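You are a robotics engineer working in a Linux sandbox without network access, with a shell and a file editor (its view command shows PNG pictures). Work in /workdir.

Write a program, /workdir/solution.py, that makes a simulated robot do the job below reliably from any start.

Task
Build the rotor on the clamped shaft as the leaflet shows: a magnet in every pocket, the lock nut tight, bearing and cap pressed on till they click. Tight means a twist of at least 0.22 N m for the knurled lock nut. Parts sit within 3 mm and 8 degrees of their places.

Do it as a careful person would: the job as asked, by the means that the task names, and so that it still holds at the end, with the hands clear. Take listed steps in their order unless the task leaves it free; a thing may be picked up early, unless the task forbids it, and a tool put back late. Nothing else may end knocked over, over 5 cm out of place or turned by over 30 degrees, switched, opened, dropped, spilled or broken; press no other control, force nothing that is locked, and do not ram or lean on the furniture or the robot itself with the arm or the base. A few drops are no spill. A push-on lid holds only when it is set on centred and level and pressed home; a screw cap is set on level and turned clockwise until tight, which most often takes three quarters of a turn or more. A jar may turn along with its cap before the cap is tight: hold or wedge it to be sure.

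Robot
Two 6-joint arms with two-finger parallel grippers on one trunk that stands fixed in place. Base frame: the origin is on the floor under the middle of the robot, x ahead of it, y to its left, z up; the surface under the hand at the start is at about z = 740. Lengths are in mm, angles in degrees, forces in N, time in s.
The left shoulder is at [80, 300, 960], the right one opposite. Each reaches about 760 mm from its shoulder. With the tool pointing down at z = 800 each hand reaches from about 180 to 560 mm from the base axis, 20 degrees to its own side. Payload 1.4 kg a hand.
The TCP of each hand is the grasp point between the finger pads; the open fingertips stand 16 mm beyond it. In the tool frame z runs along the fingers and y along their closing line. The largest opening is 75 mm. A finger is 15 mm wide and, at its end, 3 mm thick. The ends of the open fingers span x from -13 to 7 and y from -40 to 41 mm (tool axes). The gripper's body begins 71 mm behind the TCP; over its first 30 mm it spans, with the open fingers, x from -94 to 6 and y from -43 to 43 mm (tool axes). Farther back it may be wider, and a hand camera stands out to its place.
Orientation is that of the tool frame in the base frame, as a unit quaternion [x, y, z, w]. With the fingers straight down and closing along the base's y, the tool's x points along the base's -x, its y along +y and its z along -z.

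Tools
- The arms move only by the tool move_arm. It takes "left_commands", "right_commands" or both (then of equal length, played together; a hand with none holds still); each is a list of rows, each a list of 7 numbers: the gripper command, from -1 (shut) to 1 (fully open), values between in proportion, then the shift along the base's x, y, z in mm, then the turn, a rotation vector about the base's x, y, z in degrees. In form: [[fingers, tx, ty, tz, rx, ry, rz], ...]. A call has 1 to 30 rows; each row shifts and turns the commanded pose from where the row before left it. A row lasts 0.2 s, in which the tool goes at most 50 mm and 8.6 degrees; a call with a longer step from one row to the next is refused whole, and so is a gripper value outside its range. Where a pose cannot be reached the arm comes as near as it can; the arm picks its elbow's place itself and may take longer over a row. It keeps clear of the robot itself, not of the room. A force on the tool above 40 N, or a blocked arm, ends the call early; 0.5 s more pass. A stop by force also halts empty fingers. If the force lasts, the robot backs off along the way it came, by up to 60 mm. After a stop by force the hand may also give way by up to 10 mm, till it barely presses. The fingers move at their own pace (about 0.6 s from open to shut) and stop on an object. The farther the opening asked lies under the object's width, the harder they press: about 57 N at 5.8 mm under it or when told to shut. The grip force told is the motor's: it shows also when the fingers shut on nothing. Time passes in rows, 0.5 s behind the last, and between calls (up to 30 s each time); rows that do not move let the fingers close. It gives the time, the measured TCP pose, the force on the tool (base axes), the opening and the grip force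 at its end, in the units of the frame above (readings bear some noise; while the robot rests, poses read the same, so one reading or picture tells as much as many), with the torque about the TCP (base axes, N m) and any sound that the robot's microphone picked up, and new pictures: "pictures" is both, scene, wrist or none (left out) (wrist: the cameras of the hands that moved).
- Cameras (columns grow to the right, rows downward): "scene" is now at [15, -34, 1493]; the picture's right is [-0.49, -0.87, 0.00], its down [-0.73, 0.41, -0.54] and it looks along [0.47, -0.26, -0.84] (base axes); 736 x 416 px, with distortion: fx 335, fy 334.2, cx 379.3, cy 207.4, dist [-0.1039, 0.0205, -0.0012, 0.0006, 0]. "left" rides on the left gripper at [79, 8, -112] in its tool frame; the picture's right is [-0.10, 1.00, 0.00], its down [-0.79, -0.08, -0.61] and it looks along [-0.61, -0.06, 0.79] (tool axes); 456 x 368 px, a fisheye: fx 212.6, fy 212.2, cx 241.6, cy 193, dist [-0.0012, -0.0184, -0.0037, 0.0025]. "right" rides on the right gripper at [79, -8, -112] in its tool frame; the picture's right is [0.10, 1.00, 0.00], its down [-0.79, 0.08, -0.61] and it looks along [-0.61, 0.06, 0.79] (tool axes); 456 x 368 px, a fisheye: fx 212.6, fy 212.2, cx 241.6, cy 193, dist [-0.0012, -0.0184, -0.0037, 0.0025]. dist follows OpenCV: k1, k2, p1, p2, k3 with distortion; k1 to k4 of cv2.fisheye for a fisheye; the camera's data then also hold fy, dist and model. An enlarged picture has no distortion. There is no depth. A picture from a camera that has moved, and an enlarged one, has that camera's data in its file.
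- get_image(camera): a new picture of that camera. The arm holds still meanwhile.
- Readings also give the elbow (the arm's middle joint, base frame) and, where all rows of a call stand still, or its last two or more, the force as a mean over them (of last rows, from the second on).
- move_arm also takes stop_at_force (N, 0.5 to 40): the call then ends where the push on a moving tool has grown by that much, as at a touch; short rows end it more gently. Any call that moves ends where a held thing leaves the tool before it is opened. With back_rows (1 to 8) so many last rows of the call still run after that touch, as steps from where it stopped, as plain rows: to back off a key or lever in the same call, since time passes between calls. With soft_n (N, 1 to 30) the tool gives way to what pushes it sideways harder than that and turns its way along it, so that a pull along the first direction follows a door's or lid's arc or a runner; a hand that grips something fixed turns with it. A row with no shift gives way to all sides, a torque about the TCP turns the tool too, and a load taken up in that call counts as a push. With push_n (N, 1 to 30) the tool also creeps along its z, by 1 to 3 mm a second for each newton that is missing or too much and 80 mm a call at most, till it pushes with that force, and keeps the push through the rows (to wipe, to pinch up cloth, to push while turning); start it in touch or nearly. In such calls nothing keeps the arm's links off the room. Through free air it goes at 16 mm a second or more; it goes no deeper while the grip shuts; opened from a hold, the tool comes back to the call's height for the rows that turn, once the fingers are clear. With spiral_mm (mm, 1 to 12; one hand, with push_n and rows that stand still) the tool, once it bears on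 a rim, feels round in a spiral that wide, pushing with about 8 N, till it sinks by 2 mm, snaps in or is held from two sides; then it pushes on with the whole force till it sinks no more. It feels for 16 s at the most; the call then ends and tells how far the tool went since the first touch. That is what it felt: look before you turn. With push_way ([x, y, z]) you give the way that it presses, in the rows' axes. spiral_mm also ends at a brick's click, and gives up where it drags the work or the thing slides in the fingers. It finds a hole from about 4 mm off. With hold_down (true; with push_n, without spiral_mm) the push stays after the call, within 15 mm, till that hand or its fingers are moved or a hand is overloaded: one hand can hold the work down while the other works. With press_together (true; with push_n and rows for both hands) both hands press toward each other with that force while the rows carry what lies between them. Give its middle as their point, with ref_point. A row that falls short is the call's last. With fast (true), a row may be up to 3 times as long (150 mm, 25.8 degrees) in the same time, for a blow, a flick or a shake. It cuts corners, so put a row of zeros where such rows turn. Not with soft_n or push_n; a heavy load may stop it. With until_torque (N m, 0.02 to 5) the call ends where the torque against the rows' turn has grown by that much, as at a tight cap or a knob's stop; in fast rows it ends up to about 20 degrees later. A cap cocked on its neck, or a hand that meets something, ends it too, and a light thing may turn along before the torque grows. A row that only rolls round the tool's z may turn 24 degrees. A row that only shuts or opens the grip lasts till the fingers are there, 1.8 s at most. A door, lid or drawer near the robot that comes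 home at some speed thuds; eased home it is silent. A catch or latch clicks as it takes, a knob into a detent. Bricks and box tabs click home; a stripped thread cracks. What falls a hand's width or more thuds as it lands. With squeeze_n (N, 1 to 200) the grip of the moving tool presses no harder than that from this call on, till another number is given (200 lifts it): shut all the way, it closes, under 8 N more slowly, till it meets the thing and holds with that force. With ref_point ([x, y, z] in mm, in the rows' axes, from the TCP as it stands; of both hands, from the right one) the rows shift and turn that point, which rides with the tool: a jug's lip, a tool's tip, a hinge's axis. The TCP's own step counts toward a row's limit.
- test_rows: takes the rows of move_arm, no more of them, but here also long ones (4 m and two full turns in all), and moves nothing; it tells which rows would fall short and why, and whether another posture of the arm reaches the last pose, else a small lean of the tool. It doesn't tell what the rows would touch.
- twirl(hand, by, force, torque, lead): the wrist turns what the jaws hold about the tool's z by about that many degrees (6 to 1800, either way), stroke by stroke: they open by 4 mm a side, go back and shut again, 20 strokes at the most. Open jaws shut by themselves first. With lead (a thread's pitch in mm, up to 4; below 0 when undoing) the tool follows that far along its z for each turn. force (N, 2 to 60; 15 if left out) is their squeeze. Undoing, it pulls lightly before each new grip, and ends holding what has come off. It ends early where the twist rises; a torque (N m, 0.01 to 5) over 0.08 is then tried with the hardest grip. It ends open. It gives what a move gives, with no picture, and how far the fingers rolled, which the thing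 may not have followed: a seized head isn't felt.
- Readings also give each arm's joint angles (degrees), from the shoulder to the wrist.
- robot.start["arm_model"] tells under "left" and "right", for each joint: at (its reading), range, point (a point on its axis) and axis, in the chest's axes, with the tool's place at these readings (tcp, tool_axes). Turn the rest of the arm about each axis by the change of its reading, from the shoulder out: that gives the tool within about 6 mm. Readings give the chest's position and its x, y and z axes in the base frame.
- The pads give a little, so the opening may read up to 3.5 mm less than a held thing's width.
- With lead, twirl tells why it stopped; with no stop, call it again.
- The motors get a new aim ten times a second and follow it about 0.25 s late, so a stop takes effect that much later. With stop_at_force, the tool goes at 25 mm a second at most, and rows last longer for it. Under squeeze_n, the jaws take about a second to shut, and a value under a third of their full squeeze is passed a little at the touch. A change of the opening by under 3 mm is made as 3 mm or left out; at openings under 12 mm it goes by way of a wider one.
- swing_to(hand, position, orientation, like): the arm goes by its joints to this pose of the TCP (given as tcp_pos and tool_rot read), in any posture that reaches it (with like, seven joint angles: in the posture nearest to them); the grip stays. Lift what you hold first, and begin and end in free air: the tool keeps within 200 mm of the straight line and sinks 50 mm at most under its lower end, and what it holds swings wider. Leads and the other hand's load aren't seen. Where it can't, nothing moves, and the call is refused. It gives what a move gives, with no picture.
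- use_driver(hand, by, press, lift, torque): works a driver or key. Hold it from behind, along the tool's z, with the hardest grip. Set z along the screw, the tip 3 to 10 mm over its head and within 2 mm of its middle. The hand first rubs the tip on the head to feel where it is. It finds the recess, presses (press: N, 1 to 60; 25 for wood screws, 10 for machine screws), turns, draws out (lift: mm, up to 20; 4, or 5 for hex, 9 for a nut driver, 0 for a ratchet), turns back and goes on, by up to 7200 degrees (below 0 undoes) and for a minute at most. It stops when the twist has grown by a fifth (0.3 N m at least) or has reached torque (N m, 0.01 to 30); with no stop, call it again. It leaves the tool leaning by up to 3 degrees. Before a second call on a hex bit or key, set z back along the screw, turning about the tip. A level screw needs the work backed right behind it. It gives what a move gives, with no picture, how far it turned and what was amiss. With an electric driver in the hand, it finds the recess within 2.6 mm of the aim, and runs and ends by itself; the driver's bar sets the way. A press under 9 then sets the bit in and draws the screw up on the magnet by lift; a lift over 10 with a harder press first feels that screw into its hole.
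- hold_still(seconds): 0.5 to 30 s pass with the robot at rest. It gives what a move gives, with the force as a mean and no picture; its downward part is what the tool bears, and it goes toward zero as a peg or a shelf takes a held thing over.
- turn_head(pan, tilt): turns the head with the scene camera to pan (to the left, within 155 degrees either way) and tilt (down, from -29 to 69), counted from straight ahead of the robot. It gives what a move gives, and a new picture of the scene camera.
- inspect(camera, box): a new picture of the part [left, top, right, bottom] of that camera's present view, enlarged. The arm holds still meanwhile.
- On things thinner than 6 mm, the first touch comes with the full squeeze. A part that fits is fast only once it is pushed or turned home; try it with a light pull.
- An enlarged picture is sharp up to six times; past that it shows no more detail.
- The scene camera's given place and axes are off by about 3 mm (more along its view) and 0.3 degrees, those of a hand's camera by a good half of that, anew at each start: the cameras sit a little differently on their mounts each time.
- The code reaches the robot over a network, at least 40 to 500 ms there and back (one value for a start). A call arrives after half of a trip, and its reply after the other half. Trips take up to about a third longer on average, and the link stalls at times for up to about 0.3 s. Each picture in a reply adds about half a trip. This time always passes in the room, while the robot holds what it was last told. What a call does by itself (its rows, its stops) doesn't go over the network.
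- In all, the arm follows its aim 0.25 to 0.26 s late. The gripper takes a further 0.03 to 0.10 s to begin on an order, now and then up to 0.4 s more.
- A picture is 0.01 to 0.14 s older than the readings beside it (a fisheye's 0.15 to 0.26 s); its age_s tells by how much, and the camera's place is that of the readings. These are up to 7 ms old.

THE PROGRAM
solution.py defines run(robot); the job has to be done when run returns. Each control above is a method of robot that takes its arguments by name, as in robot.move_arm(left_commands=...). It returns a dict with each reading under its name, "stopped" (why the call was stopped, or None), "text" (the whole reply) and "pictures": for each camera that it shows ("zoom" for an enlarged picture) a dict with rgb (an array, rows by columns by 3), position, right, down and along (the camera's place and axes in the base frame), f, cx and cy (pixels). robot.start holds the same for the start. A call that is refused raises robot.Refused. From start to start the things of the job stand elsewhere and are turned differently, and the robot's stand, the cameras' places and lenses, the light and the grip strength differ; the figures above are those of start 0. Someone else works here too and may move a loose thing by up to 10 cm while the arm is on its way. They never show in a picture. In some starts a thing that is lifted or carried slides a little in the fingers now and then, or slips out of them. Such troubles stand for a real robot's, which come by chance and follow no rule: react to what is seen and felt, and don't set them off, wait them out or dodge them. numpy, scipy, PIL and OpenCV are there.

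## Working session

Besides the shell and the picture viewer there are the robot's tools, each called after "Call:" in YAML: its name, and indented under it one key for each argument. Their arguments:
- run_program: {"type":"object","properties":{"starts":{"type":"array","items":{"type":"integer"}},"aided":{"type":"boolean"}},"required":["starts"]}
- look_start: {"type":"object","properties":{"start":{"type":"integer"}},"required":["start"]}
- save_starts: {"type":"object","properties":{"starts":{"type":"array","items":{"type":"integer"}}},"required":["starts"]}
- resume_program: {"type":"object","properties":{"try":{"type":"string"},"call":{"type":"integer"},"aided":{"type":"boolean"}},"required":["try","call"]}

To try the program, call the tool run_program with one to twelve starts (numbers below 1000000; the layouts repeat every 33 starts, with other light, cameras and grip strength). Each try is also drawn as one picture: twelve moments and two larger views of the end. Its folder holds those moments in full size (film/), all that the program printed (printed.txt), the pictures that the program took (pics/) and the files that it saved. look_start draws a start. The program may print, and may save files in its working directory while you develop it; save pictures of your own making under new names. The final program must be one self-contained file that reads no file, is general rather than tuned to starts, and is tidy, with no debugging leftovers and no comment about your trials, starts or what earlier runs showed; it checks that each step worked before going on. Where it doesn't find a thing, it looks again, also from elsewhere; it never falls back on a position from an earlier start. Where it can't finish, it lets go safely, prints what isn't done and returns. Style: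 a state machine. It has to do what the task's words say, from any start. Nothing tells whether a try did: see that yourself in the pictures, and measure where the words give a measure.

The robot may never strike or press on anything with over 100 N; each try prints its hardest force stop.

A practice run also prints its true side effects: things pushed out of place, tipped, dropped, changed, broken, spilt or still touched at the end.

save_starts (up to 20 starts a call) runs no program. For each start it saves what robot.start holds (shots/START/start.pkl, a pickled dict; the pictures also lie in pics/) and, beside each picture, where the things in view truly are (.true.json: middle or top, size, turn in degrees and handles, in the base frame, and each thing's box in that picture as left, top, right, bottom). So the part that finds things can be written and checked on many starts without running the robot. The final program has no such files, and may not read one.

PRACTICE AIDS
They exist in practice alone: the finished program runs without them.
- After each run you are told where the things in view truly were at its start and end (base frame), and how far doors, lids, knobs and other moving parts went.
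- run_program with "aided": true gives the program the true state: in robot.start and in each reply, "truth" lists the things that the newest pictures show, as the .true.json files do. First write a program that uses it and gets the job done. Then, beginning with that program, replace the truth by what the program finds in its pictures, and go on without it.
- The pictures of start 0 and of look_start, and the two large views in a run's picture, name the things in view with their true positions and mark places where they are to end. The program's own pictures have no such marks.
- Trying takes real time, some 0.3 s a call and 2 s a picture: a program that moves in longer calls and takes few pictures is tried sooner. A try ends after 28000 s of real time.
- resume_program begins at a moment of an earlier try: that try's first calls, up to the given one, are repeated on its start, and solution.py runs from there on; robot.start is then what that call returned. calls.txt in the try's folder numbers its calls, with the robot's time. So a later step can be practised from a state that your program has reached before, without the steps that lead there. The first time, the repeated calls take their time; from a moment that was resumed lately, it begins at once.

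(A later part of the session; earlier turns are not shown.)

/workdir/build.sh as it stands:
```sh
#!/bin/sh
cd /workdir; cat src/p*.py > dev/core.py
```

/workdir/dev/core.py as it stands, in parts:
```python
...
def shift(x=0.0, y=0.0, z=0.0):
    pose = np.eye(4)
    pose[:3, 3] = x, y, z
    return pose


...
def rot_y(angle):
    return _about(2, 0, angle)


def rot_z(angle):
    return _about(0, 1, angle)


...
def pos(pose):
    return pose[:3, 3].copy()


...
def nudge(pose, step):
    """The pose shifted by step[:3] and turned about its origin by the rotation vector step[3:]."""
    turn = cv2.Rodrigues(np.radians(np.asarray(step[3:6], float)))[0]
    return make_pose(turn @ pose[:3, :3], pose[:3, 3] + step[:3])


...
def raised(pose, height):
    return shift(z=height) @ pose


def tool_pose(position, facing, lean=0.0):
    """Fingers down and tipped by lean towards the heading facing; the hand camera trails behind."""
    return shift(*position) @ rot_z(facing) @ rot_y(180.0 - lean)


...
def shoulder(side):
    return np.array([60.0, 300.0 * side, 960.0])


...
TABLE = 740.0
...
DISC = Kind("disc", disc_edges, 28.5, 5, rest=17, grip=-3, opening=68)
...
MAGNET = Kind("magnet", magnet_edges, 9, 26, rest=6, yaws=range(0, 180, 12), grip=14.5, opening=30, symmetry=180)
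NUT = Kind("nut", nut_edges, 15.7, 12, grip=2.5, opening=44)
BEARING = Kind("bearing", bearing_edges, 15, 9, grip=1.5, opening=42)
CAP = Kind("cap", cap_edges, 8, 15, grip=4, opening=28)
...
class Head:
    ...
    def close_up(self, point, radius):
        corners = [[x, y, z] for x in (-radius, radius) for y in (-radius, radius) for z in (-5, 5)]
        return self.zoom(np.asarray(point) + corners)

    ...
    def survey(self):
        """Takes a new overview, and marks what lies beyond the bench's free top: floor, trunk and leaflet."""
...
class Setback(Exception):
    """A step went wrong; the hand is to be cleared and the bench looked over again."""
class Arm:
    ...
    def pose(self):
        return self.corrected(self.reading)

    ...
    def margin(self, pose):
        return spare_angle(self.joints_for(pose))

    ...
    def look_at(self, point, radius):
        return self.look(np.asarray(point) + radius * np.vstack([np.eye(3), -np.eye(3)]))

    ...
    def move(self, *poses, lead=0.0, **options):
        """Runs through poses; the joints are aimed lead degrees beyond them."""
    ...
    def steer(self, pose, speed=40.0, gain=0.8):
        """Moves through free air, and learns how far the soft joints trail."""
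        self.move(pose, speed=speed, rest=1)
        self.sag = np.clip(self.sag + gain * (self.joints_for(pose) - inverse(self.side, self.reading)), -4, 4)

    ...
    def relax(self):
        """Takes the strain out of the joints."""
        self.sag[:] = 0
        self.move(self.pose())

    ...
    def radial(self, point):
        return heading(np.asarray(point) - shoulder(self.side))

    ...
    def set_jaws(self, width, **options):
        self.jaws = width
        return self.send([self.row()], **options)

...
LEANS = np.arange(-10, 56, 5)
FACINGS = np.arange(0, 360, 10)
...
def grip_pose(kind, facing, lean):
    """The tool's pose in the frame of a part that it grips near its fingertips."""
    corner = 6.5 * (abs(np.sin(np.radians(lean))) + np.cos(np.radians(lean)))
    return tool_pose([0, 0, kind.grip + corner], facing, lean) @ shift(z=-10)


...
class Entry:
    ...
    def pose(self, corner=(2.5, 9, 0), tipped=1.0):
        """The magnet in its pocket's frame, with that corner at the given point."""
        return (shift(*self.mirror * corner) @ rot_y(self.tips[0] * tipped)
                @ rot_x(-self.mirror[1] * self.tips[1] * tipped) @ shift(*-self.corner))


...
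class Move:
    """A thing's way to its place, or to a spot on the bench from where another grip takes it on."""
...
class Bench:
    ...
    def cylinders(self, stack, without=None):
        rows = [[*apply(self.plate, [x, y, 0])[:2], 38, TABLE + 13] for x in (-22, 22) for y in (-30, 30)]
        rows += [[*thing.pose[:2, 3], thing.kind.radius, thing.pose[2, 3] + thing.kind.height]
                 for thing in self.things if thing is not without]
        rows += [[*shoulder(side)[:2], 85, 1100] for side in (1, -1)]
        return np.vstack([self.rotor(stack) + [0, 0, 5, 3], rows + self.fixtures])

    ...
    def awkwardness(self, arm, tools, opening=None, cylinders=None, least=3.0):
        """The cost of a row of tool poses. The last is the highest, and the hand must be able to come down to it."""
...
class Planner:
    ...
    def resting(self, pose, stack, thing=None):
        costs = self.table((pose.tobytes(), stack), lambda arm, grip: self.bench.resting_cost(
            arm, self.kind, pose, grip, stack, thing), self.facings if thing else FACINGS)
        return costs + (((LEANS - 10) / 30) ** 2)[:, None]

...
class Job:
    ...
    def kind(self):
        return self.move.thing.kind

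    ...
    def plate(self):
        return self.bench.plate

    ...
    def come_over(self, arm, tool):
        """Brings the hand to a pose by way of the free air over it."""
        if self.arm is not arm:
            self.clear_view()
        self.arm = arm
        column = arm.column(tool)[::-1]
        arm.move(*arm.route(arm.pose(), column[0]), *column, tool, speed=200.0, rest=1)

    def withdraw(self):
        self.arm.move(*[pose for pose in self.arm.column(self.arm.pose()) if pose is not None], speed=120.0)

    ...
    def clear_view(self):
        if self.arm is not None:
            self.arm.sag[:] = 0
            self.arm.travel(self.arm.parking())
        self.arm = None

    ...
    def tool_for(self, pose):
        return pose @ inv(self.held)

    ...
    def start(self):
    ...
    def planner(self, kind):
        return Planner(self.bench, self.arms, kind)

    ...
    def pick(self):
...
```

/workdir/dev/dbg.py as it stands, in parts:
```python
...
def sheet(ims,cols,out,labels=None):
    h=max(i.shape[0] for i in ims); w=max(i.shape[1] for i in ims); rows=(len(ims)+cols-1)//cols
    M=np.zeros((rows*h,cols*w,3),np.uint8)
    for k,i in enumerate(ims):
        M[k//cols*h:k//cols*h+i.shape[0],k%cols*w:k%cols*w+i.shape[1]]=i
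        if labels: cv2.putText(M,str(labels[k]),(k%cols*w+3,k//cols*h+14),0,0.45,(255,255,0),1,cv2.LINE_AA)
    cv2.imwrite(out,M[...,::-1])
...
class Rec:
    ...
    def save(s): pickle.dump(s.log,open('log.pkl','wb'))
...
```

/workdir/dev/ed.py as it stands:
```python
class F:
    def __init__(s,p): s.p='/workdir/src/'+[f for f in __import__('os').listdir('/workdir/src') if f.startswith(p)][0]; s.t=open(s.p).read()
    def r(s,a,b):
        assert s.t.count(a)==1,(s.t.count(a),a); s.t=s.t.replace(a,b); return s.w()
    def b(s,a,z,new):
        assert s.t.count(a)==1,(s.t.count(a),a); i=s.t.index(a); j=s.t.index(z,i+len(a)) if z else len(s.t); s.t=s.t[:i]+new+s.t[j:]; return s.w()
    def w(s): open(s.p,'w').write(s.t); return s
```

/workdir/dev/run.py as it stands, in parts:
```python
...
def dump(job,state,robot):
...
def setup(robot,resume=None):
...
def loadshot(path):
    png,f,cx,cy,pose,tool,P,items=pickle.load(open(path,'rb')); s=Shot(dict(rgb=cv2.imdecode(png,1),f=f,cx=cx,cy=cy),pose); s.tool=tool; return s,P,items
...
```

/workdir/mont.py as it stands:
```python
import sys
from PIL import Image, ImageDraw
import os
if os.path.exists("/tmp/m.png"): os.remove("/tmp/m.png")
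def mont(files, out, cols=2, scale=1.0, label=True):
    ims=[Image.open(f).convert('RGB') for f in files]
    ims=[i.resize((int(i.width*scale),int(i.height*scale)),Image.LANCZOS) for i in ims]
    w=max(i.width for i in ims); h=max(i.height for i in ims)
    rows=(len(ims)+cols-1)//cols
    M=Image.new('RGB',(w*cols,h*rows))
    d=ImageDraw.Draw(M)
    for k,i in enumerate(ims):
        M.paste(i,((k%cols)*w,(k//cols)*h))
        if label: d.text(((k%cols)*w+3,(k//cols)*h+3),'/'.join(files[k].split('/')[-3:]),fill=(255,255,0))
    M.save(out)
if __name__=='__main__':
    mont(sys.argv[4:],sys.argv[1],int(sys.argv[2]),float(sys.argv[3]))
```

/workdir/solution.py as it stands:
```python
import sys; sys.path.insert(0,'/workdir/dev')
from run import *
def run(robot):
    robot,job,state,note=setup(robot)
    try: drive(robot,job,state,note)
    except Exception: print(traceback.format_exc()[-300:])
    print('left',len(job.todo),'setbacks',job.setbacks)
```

Call:
run_program:
  starts: [4,7,8,9]

```text
start 4: the program ran to its end; ended at 1321 s after 646 calls; force stops 0; side effects: none; picture: runs/050_start4/film.png
truly, at the start (base frame, mm): balance disc middle [485.0, -173.0, 759.0], turned -88.0 degrees; rotor core middle [450.0, -550.0, 753.0], turned -142.0 degrees; magnet block middle [553.0, 281.0, 759.0], turned -120.0 degrees; magnet block middle [530.0, 241.0, 759.0], turned -120.0 degrees; magnet block middle [507.0, 201.0, 759.0], turned -120.0 degrees; magnet block middle [484.0, 161.0, 759.0], turned -120.0 degrees; magnet block middle [600.0, 254.0, 759.0], turned -120.0 degrees; magnet block middle [578.0, 214.0, 759.0], turned -120.0 degrees; balance disc middle [489.0, -268.0, 759.0], turned -88.0 degrees; rotor core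 middle [524.0, -367.0, 758.0], turned 84.0 degrees; magnet block middle [555.0, 174.0, 759.0], turned -120.0 degrees; magnet block middle [532.0, 134.0, 759.0], turned -120.0 degrees; magnet block middle [648.0, 227.0, 759.0], turned -120.0 degrees; magnet block middle [625.0, 187.0, 759.0], turned -120.0 degrees; magnet block middle [603.0, 147.0, 759.0], turned -120.0 degrees; magnet block middle [580.0, 107.0, 759.0], turned -120.0 degrees
truly, at the end (base frame, mm): balance disc middle [455.0, -30.0, 787.0], turned -104.0 degrees; rotor core middle [455.0, -30.0, 802.0], turned -85.0 degrees; magnet block middle [433.0, -32.0, 802.0], turned -87.0 degrees; magnet block middle [465.0, -10.0, 827.0], turned 154.0 degrees; magnet block middle [464.0, -10.0, 802.0], turned -26.0 degrees; magnet block middle [442.0, -12.0, 802.0], turned -146.0 degrees; magnet block middle [433.0, -32.0, 827.0], turned -87.0 degrees; balance disc middle [489.0, -268.0, 759.0], turned -87.0 degrees; rotor core middle [455.0, -30.0, 828.0], turned -85.0 degrees; magnet block middle [629.0, 238.0, 753.0], turned -126.0 degrees; knurled lock nut middle [655.0, -231.0, 746.0], turned 142.0 degrees; red-sealed bearing middle [371.0, -123.0, 749.0], turned -7.0 degrees; encoder cap middle [206.0, -161.0, 747.0], turned -69.0 degrees
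left 5 setbacks 3

start 7: the program ran to its end; ended at 1281 s after 685 calls; force stops 0; side effects: ro nut is still touched; picture: runs/050_start7/film.png
truly, at the start (base frame, mm): balance disc middle [416.0, -115.0, 759.0], turned -74.0 degrees; rotor core middle [557.0, 78.0, 753.0], turned 84.0 degrees; magnet block middle [476.0, 286.0, 759.0], turned -67.0 degrees; magnet block middle [493.0, 244.0, 759.0], turned -67.0 degrees; magnet block middle [511.0, 201.0, 759.0], turned -67.0 degrees; magnet block middle [529.0, 159.0, 759.0], turned -67.0 degrees; magnet block middle [526.0, 307.0, 759.0], turned -67.0 degrees; magnet block middle [544.0, 265.0, 759.0], turned -67.0 degrees; balance disc middle [442.0, -207.0, 759.0], turned -74.0 degrees; rotor core middle [592.0, -73.0, 753.0], turned -42.0 degrees; magnet block middle [562.0, 222.0, 759.0], turned -67.0 degrees; magnet block middle [580.0, 180.0, 759.0], turned -67.0 degrees; magnet block middle [577.0, 329.0, 759.0], turned -67.0 degrees; magnet block middle [595.0, 286.0, 759.0], turned -67.0 degrees; magnet block middle [613.0, 244.0, 759.0], turned -67.0 degrees; magnet block middle [630.0, 201.0, 759.0], turned -67.0 degrees
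truly, at the end (base frame, mm): balance disc middle [455.0, 70.0, 844.0], turned -94.0 degrees; rotor core middle [455.0, 70.0, 828.0], turned -88.0 degrees; magnet block middle [443.0, 51.0, 802.0], turned 149.0 degrees; magnet block middle [466.0, 51.0, 827.0], turned -148.0 degrees; magnet block middle [465.0, 89.0, 827.0], turned -28.0 degrees; magnet block middle [444.0, 50.0, 827.0], turned 152.0 degrees; balance disc middle [455.0, 70.0, 787.0], turned -49.0 degrees; rotor core middle [455.0, 70.0, 802.0], turned -91.0 degrees; magnet block middle [477.0, 69.0, 802.0], turned -92.0 degrees; magnet block middle [477.0, 71.0, 827.0], turned -88.0 degrees; magnet block middle [443.0, 89.0, 827.0], turned -148.0 degrees; magnet block middle [432.0, 70.0, 802.0], turned -92.0 degrees; magnet block middle [432.0, 69.0, 827.0], turned -88.0 degrees; knurled lock nut middle [455.0, 70.0, 866.0], turned -115.0 degrees; encoder cap middle [505.0, -432.0, 747.0], turned 89.0 degrees; magnet holder middle [551.0, 243.0, 747.0], turned -67.0 degrees
left 3 setbacks 1

start 8: the program ran to its end; ended at 744 s after 296 calls; force stops 0; side effects: ro magnet9 is still touched; picture: runs/050_start8/film.png
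truly, at the start (base frame, mm): balance disc middle [577.0, -179.0, 759.0], turned -65.0 degrees; rotor core middle [381.0, -16.0, 753.0], turned -140.0 degrees; magnet block middle [391.0, 274.0, 759.0], turned -113.0 degrees; magnet block middle [373.0, 231.0, 759.0], turned -113.0 degrees; magnet block middle [355.0, 189.0, 759.0], turned -113.0 degrees; magnet block middle [337.0, 147.0, 759.0], turned -113.0 degrees; magnet block middle [442.0, 252.0, 759.0], turned -113.0 degrees; magnet block middle [424.0, 210.0, 759.0], turned -113.0 degrees; balance disc middle [617.0, -266.0, 759.0], turned -65.0 degrees; rotor core middle [363.0, -200.0, 753.0], turned -23.0 degrees; magnet block middle [406.0, 167.0, 759.0], turned -113.0 degrees; magnet block middle [388.0, 125.0, 759.0], turned -113.0 degrees; magnet block middle [492.0, 230.0, 759.0], turned -113.0 degrees; magnet block middle [474.0, 188.0, 759.0], turned -113.0 degrees; magnet block middle [456.0, 146.0, 759.0], turned -113.0 degrees; magnet block middle [438.0, 104.0, 759.0], turned -113.0 degrees
truly, at the end (base frame, mm): balance disc middle [577.0, -179.0, 759.0], turned -65.0 degrees; rotor core middle [504.0, -30.0, 802.0], turned -81.0 degrees; magnet block middle [391.0, 274.0, 759.0], turned -113.0 degrees; magnet block middle [482.0, -34.0, 802.0], turned -81.0 degrees; magnet block middle [355.0, 189.0, 759.0], turned -113.0 degrees; magnet block middle [337.0, 147.0, 759.0], turned -113.0 degrees; magnet block middle [512.0, -9.0, 802.0], turned 160.0 degrees; magnet block middle [490.0, -13.0, 802.0], turned -142.0 degrees; balance disc middle [505.0, -30.0, 787.0], turned -82.0 degrees; rotor core middle [363.0, -200.0, 753.0], turned -23.0 degrees; magnet block middle [406.0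, 168.0, 759.0], turned -113.0 degrees; magnet block middle [388.0, 125.0, 759.0], turned -113.0 degrees; magnet block middle [500.0, -48.0, 825.0], turned 170.0 degrees; magnet block middle [477.0, -51.0, 822.0], turned 156.0 degrees; magnet block middle [456.0, 146.0, 759.0], turned -113.0 degrees; magnet block middle [438.0, 104.0, 759.0], turned -113.0 degrees
left 14 setbacks 2

start 9: the program ran to its end; ended at 1605 s after 891 calls; force stops 0; side effects: none; picture: runs/050_start9/film.png
truly, at the start (base frame, mm): balance disc middle [490.0, -131.0, 759.0], turned -90.0 degrees; rotor core middle [637.0, -189.0, 753.0], turned -101.0 degrees; magnet block middle [412.0, 356.0, 759.0], turned -67.0 degrees; magnet block middle [430.0, 314.0, 759.0], turned -67.0 degrees; magnet block middle [448.0, 271.0, 759.0], turned -67.0 degrees; magnet block middle [466.0, 229.0, 759.0], turned -67.0 degrees; magnet block middle [463.0, 378.0, 759.0], turned -67.0 degrees; magnet block middle [481.0, 335.0, 759.0], turned -67.0 degrees; balance disc middle [490.0, -226.0, 759.0], turned -90.0 degrees; rotor core middle [620.0, -86.0, 753.0], turned -32.0 degrees; magnet block middle [499.0, 293.0, 759.0], turned -67.0 degrees; magnet block middle [516.0, 250.0, 759.0], turned -67.0 degrees; magnet block middle [514.0, 399.0, 759.0], turned -67.0 degrees; magnet block middle [532.0, 356.0, 759.0], turned -67.0 degrees; magnet block middle [549.0, 314.0, 759.0], turned -67.0 degrees; magnet block middle [567.0, 272.0, 759.0], turned -67.0 degrees
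truly, at the end (base frame, mm): balance disc middle [455.0, 70.0, 786.0], turned -79.0 degrees; rotor core middle [455.0, 70.0, 828.0], turned -91.0 degrees; magnet block middle [467.0, 51.0, 802.0], turned -149.0 degrees; magnet block middle [443.0, 89.0, 802.0], turned -148.0 degrees; magnet block middle [466.0, 51.0, 827.0], turned -150.0 degrees; magnet block middle [444.0, 51.0, 827.0], turned 150.0 degrees; magnet block middle [444.0, 89.0, 827.0], turned -150.0 degrees; magnet block middle [465.0, 89.0, 802.0], turned -29.0 degrees; balance disc middle [455.0, 70.0, 843.0], turned -82.0 degrees; rotor core middle [455.0, 70.0, 802.0], turned -88.0 degrees; magnet block middle [477.0, 70.0, 802.0], turned -89.0 degrees; magnet block middle [477.0, 70.0, 827.0], turned -90.0 degrees; magnet block middle [433.0, 69.0, 802.0], turned -88.0 degrees; magnet block middle [444.0, 50.0, 802.0], turned 151.0 degrees; magnet block middle [467.0, 89.0, 827.0], turned -31.0 degrees; knurled lock nut middle [455.0, 70.0, 852.0], turned 86.0 degrees
left 0 setbacks 0
```

```bash
cd /workdir; for s in 4 7 8 9; do echo "#### $s"; grep -n "SETBACK" -B4 runs/050_start$s/notes.txt | grep -v slot | cut -c1-170; done; grep -h " rim " runs/050_start*/notes.txt | awk '{printf "%s/%s ",$3,$4}'
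```

```text
#### 4
390-600 == pick 5
391-603 see magnet 1.00 [1.9 -3.5 0.5 y-0.2 t-0.0,0.2]
392-608 see magnet 0.97 [1.9 0.4 -1.0 y0.1 t0.0,-0.0]
393-611 grip 16.90 [-1.4 -0.0 -2.8 y-0.1 t0.3,0.0]
394:613 SETBACK the left arm was stopped: stopped in row 5 (left hand): the held thing left the tool; the commanded pose is now the measured one
--
413-631 == choose 5
414:631 SETBACK no magnet is to be seen
--
433-646 == choose 5
434:646 SETBACK no magnet is to be seen
#### 7
453-682 rub 6 15 [-0.3 1.5 121.2 y7.6 t1.1,2.2] [1.7 1.8 0.2]
454-683 rub 7 6 [1.8 -1.8 122.1 y-2.9 t-0.4,0.0] [-1.3 -3.5  1. ]
455-684 rub 7 9 [1.8 -1.8 121.8 y-4.5 t-0.8,-0.5] [-5.7 -6.1 -0.1]
456-685 rub 7 12 [2.0 -2.6 123.2 y-6.2 t-0.7,-0.9] [3.9 0.1 3.6]
457:685 SETBACK the nut does not go onto the shaft
#### 8
145-235 carry 2.26 1 180
146-235 == insert_magnet 14
147-238 held 0.71 [0.0 0.1 -0.3 y-0.1 t-0.1,0.0]
148-239 core 0.85 [0.5 0.6 0.9 y8.4 t0.1,-0.5]
149:240 SETBACK the left arm was stopped: stopped in row 7 (left hand): the held thing left the tool; the commanded pose is now the measured one
--
188-290 core 0.76 [-1.1 -1.8 1.9 y8.7 t0.2,-0.5]
189-293 over [ 5.63 26.3  -5.25] 1 left 5 37.60 -1
190-294 push [ 5.02 26.17 -6.41]
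191-295 push [  5.51  26.76 -14.04] [  4.31 -10.21   4.65]
192:296 SETBACK the magnet does not go into its pocket
#### 9
0/1.00 0/1.00 55/0.94 -30/1.00 55/1.00 30/1.00 0/1.00 0/1.00 0/1.00 0/1.00 55/1.00 -30/1.00 -30/1.00 55/1.00 55/1.00 0/1.00 0/1.00 -30/1.00 30/1.00 30/0.94 30/1.00 0/1.00 0/1.00 0/1.00 0/1.00 0/1.00 55/1.00 -30/1.00 55/1.00 55/1.00 0/1.00 0/1.00 30/1.00 0/0.81 30/0.94 -30/1.00 0/1.00 0/1.00 
```

```bash
cd /workdir; grep -n "start_nut" -A14 runs/050_start7/notes.txt | cut -c1-120; grep -n "plan nut" -A8 runs/050_start7/notes.txt | cut -c1-120 | tail -9; sed -n 136,149p runs/050_start8/notes.txt | cut -c1-140; grep -E "^(23[6-9]|240) " runs/050_start8/log.txt | cut -c1-200; ls runs/050_start8/sh | tail -12
```

```text
424:648 == start_nut 3
425-651 held 0.64 [-2.2 -0.3 -0.5 y0.0 t2.3,-0.0]
426-652 plate 0.75 [-0.4 -1.5 1.2 y-0.1 t0.0,0.0]
427-653 seated disc 0.50 [0.0 0.3 0.0 y0.0 t-0.0,0.0]
428-657 touch 132.50 [0.1 0.2 126.8 y-0.2 t-0.1,-0.1] [ 0.5  0.6 -0.2]
429-658 touch 121.50 [-0.1 0.4 122.5 y-0.1 t0.2,0.3] [ 0.  -0.1  1.7]
430-659 rub 0 6 [1.6 -1.6 122.3 y2.3 t0.1,-0.2] [-3.4 -3.   0.3]
431-660 rub 0 9 [1.8 -1.9 122.4 y3.7 t-0.1,-0.6] [-1.9 -3.3  1.7]
432-661 rub 0 12 [2.1 -2.4 122.7 y5.0 t-0.3,-1.1] [-1.7 -2.8  0.9]
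433-662 rub 1 6 [-0.6 0.8 122.9 y-2.6 t-0.2,1.1] [ 0.1 -0.3  1.3]
434-663 rub 1 9 [-0.8 1.1 122.6 y-3.7 t-0.3,1.5] [-4.2 -2.5 -0.5]
435-664 rub 1 12 [-1.1 1.3 122.9 y-5.1 t-0.4,1.9] [0.3 2.1 1.2]
436-665 rub 1 15 [-1.3 1.4 122.4 y-6.3 t-0.8,2.2] [-2.8  0.6 -0.4]
437-666 rub 2 6 [2.0 -1.6 122.8 y2.3 t0.2,0.3] [ 0.4 -0.8  1.1]
438-667 rub 3 6 [-0.8 0.7 122.5 y-2.7 t-1.1,0.1] [-2.5 -1.7  1.2]
416:634 plan nut 1.25 right [-4.2 0.0 20.2 y180.0 t24.2,0.0] [504.6 -276.0 740.0 y-0.2 t10.0,2.5] None False
417-634 == pick 3
418-638 see nut 0.84 [-7.0 2.6 5.4 y-0.5 t4.5,2.7]
419-642 see nut 0.72 [0.8 1.2 0.7 y-1.2 t-11.8,-2.4]
420-645 grip 29.70 [0.5 0.7 0.4 y-0.1 t0.4,-0.0]
421-647 == carry 3
422-648 held 0.60 [-0.3 -1.4 0.7 y0.0 t-1.2,0.7]
423-648 carry 0.00 None 220
424-648 == start_nut 3
220 == place_done 15
221 == choose 14
221 plan magnet 9.18 left [0.0 5.7 31.7 y90.0 t-0.0,-32.9] [489.7 223.6 746.0 y156.8 t-0.0,-0.0] 1 False
221 == pick 14
224 see magnet 1.00 [4.0 -4.3 -1.1 y0.6 t-0.2,0.1]
229 see magnet 0.79 [-0.2 3.3 1.0 y-0.3 t0.1,-0.5]
232 grip 3.70 [-0.2 0.1 -0.9 y-0.2 t0.1,-0.2]
234 == carry 14
235 held 0.71 [-1.2 3.0 -2.7 y0.4 t0.7,0.6]
235 carry 2.26 1 180
235 == insert_magnet 14
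238 held 0.71 [0.0 0.1 -0.3 y-0.1 t-0.1,0.0]
239 core 0.85 [0.5 0.6 0.9 y8.4 t0.1,-0.5]
240 SETBACK the left arm was stopped: stopped in row 7 (left hand): the held thing left the tool; the commanded pose is now the measured one
236 t598 move_ l n27 g-1.00 [3.7, -274.8, -61.8, -9.0, -5.6, -98.2]  p[492.6, -47.9, 884.6] F[0.7, -0.8, 0.9] T[0.01, -0.01, 0.03] w3.4 
237 t599 move_ l n2 g-1.00 [0.1, -0.1, -4.0, 0.0, 0.0, 0.0]  p[492.5, -48.5, 878.5] F[-0.6, -0.3, 0.2] T[-0.01, -0.01, -0.04] w3.4 
240 t604 move_ l n7 g-1.00 [-2.6, -7.2, -15.4, 9.2, -17.6, 6.6]  p[491.2, -57.2, 860.8] F[0.1, 0.3, -0.3] T[-0.02, 0.01, 0.03] w0.0 {'stopped': 'stopped in row 7 (left hand): the held thing left the t
0268_see.jpg
0268_see.pk
0274_held.jpg
0274_held.pk
0277_held.jpg
0277_held.pk
0278_core.jpg
0278_core.pk
0289_held.jpg
0289_held.pk
0290_core.jpg
0290_core.pk
```

```bash
cd /workdir; python3 mont.py /tmp/m.png 4 0.75 runs/050_start7/sh/0638_see.jpg runs/050_start7/sh/0642_see.jpg runs/050_start7/sh/0648_held.jpg runs/050_start7/sh/0651_held.jpg runs/050_start7/sh/0653_seated.jpg runs/050_start8/sh/0239_core.jpg runs/050_start8/sh/0278_core.jpg runs/050_start8/sh/0290_core.jpg; grep "stock nut" runs/050_start7/notes.txt; grep -h '"knurled' -A0 runs/050_start7/printed.txt | head -2; grep -i "nut" runs/050_start7/printed.txt | head
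```

```text
22 stock nut 0.59 0.64 [504.6 -276.0 740.0 y-0.2 t10.0,2.5]
```

View /tmp/m.png

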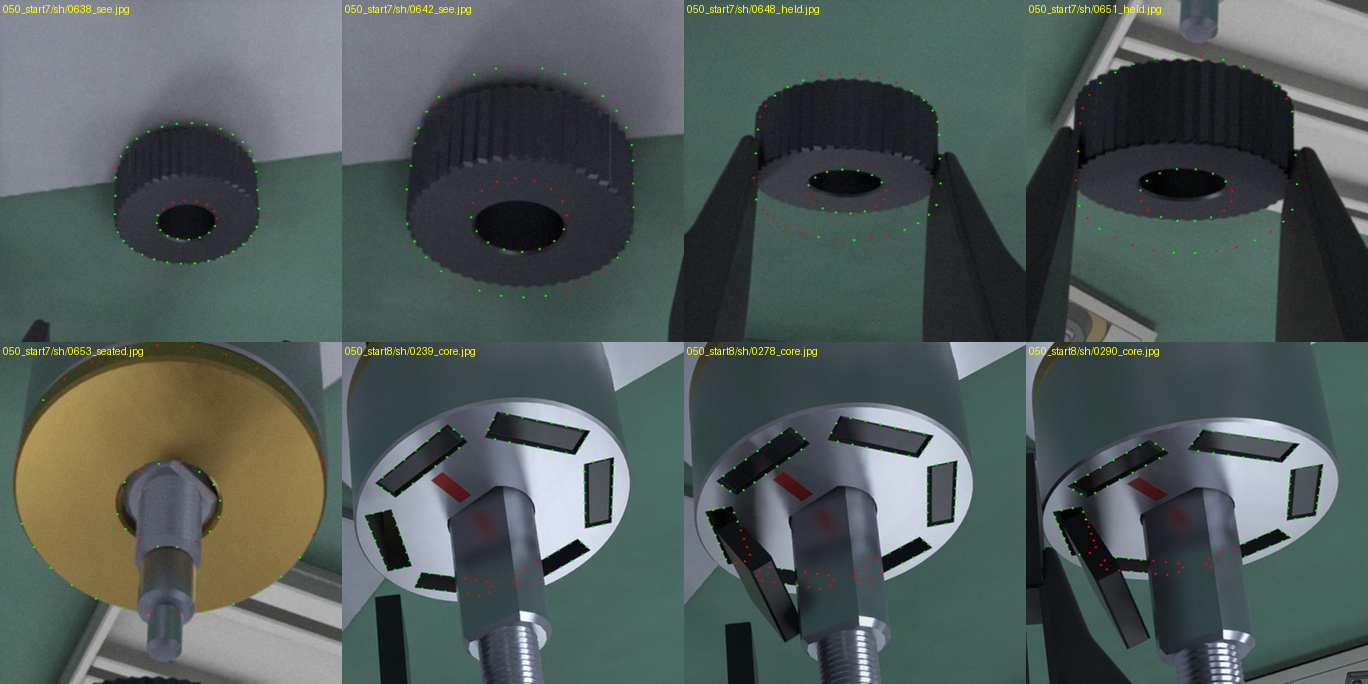

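```bash
cd /workdir; grep -l "left the tool" runs/*/log.txt | while read f; do grep "left the tool" $f | cut -c1-110 | sed "s|^|$(dirname $f | cut -d/ -f2) |" | awk '{print $1,$2,$3,$6, $(NF-5),$(NF-4),$(NF-3),$(NF-2),$(NF-1),$NF}'; done; grep -h " TR " runs/049_start*/notes.txt | cut -d' ' -f3- | grep -v "759.[0-9]\] \[1[78]" | cut -c1-100 | sed 's/ block//; s/\.0//g' | awk '{printf "%s; ",$0} END{print ""}'
```

```text
025_start14 139 t272 n11 -365.2, 860.2] F[-1.8, -0.1, -1.1] T[
034_start14 443 t825 n12 -121.2, 794.9] F[-2.6, 0.6, 0.0] T[0
041_start2 137 t324 n9 45.4, 875.6] F[-0.8, -2.0, -0.9] T[0.
048_start14 220 t472 n6 243.5, 929.2] F[-0.4, 0.8, -2.3] T[-0
048_start2 217 t514 n6 200.9, 893.2] F[-1.4, 0.7, -2.0] T[-0
050_start4 613 t1251 n6 230.6, 912.6] F[-2.2, -0.7, -0.9] T
050_start8 240 t604 n7 -57.2, 860.8] F[0.1, 0.3, -0.3] T[-0
balance disc [655, -268, 747] [57, 57, 5] -1390 0; rotor core [556, 32, 753] [58, 58, 26] -810 0; magnet [346, 150, 757] [18, 5, 26] 120 90; magnet [323, 127, 742] [18, 5, 26] -190 90; magnet [418, 161, 754] [18, 5, 26] -820 63; balance disc [649, -424, 753] [57, 57, 5] -1070 22; rotor core [607, -528, 758] [58, 58, 26] -1310 0; magnet [520, 90, 742] [18, 5, 26] -310 90; balance disc [495, -303, 759] [57, 57, 5] -900 0; rotor core [233, -311, 753] [58, 58, 26] -460 0; magnet [382, 28, 742] [18, 5, 26] -890 90; balance disc [499, -405, 761] [57, 57, 5] -880 9; rotor core [359, -307, 756] [58, 58, 26] -720 6; magnet [501, 42, 748] [18, 5, 26] -670 90; magnet [505, 129, 754] [18, 5, 26] -830 119; magnet [446, -28, 742] [18, 5, 26] 360 90; balance disc [534, -292, 759] [57, 57, 5] -870 0; rotor core [580, 9, 753] [58, 58, 26] 390 0; magnet [406, 164, 748] [18, 5, 26] -1120 90; balance disc [540, -386, 759] [57, 57, 5] -860 0; rotor core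 [260, -453, 753] [58, 58, 26] 380 180; magnet [279, 141, 742] [18, 5, 26] 120 90; magnet [482, 210, 757] [18, 5, 26] -700 90; magnet [504, 121, 757] [18, 5, 26] -880 90; 
```

```bash
cd /workdir; python3 - <<'E'
import sys,glob; sys.path.insert(0,'dev')
from run import *
ims=[];lab=[]
for f in sorted(glob.glob('runs/049_start*/sh/*_TR.pk')):
    s,P,it=loadshot(f)
    if 'magnet b' in it[1] and it[5]!='0.00' or (it[5] not in('0.00','0') and 'holder' not in it[1]):
        h,w=s.rgb.shape[:2]; ims.append(cv2.resize(s.rgb[:,w//2-h//2:w//2+h//2],(220,220),interpolation=cv2.INTER_AREA)); lab.append(it[1][:6]+it[2][-7:]+' '+it[5])
print(len(ims)); sheet(ims,7,'/tmp/m.png',lab)
E
```

```text
40
```

View /tmp/m.png

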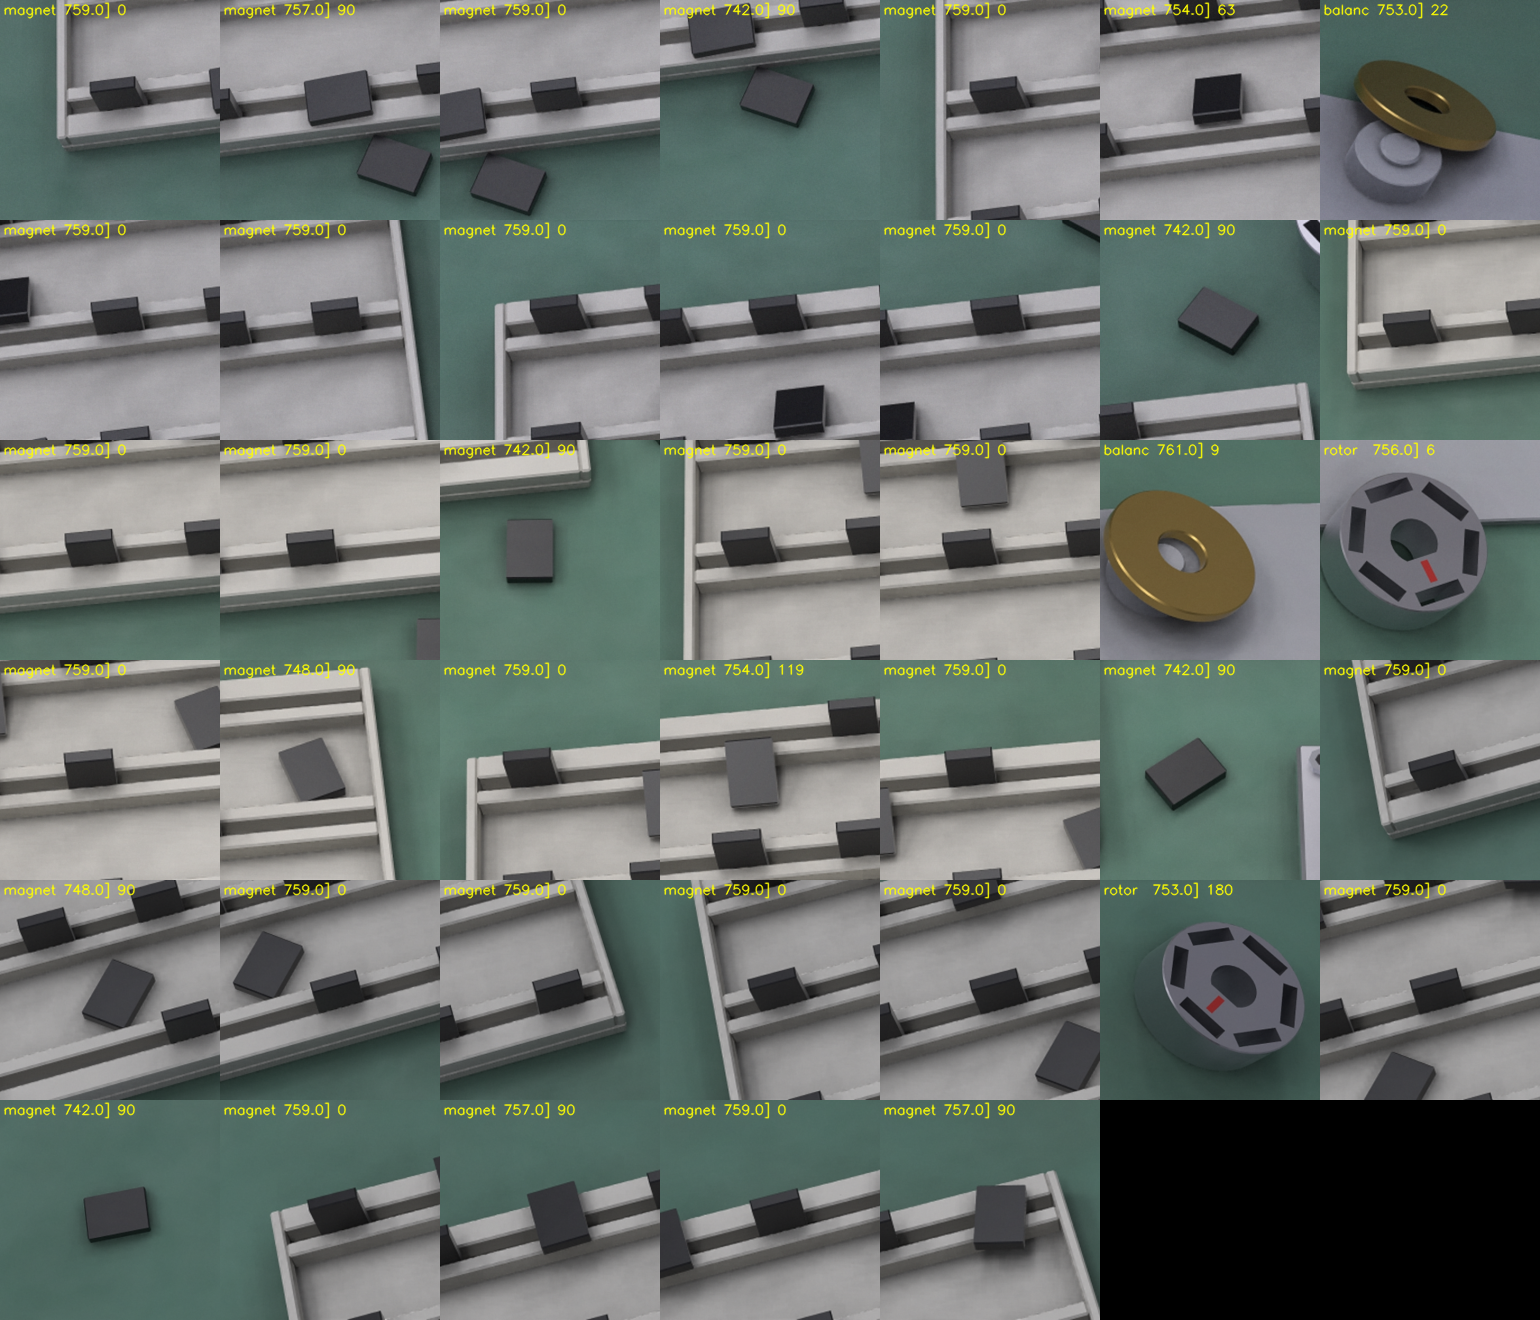

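```bash
cd /workdir/dev; python3 - <<'E'
from ed import F
F('p5').r('''            self.steer(raised(pose, height), speed=max(30.0, 3.0 * height))
''','''            self.steer(raised(pose, height), speed=max(30.0, 3.0 * height))
            if self.pose()[2, 3] > pose[2, 3] + height + 7:
                raise Setback("something is in the way of the %s hand" % self.name)
''')
E
cat > scatter.py <<'E'
from run import *
def scatter(job,note,things,rng,where=None):
    """harness only: picks things and lets them fall"""
    b=job.bench
    for t in things:
        try:
            P=job.planner(t.kind); c=P.resting(t.pose,b.stack,t); a,l,f=np.unravel_index(c.argmin(),c.shape)
            if not np.isfinite(c.min()): continue
            job.move=Move(0,job.arms[a],grip_pose(t.kind,FACINGS[f],LEANS[l]),t,None,False)
            job.pick(); arm=job.arm
            if where:
                T=where(job,arm,t)
                if T is not None: job.come_over(arm,T)
            arm.jaws=min(arm.width+8,75); arm.move(nudge(arm.pose(),np.r_[rng.normal(0,8,2),15,0,0,0]),speed=60.,rest=2); job.withdraw(); job.held=None
        except Exception as e:
            note('ERR',traceback.format_exc()[-100:].replace('\n',' '))
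            job.arm.relax(); job.arm.set_jaws(min(75,job.arm.width+8)); job.withdraw(); job.held=None
def truth_all(job,robot):
    T={}
    for x in (230,380,530,680):
        for y in (-650,-500,-350,-200,-50,100,250,400):
            job.head.close_up([x,y,745],90)
            for t in robot.log[-1][2].get('truth',[]): T[t['name'],tuple(np.round(t['centre']))]=t
    return list(T.values())
E
cat > sol_drop.py <<'E'
import sys; sys.path.insert(0,'/workdir/dev')
from scatter import *
def run(robot):
    robot,job,state,note=setup(robot)
    job.start(); rng=np.random.default_rng(int(abs(job.plate[1,3])*10)); b=job.bench
    def where(job,arm,t):
        for _ in range(200):
            if t.kind is MAGNET:
                if rng.random()<0.7: return raised(arm.pose(),-rng.uniform(0,80)) if arm.margin(raised(arm.pose(),-80))>3 else None
                T=job.tool_for(job.plate@shift(*rng.normal(0,22,2),150)@rot_z(rng.uniform(0,360)))
            else: T=job.tool_for(shift(*pos(t.pose)[:2],TABLE+rng.uniform(45,70))@rot_z(rng.uniform(0,360))@rot_y(rng.uniform(50,100) if t.kind in (CAP,NUT,BEARING) else rng.uniform(0,30)))
            if np.isfinite(b.awkwardness(arm,[T],t.kind.opening,b.cylinders(b.stack),6)): return T
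    scatter(job,note,[t for t in b.things if t.kind is MAGNET][rng.integers(2)::2]+[t for k in (CAP,BEARING,NUT,DISC) for t in b.things if t.kind is k],rng,where)
    job.clear_view(); job.head.survey(); note('overview',shot=job.head.view); TT=truth_all(job,robot); pickle.dump((TT,job.plate,job.head.picture),open('truth.pk','wb'))
    odd=[(k,t) for k,t in enumerate(TT) if any(w in t['name'] for w in ('block','disc','nut','bearing','cap')) and not('block' in t['name'] and t['tilt']<3)]
    for k,t in odd: note('H%d'%k,shot=job.head.close_up(t['centre'],45))
    for arm in job.arms:
        for k,t in odd:
            p=np.array(t['centre'],float)
            if min(job.arms,key=lambda a:np.linalg.norm(p-shoulder(a.side))) is not arm: continue
            for j,turn in enumerate((-50,50)):
                V=[tool_pose(p,arm.radial(p)+turn*s,lean)@shift(z=-d) for d in (100,140,180) for s in (1,0.6,0.2) for lean in (10,25,40)]
                V=next((v for v in V if np.isfinite(b.awkwardness(arm,[v],40,b.cylinders(b.stack),10))),None)
                if V is None: continue
                try:
                    job.come_over(arm,V); note('V%d_%d'%(k,j),shot=arm.look_at(p,45 if 'disc' in t['name'] else 34)); job.withdraw()
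                except Setback as e: note('ERR',e)
    job.clear_view(); dump(job,job.recover,robot); robot.save()
E
cd ..; ./build.sh; cp dev/sol_drop.py solution.py
```

```text
(no output)
```

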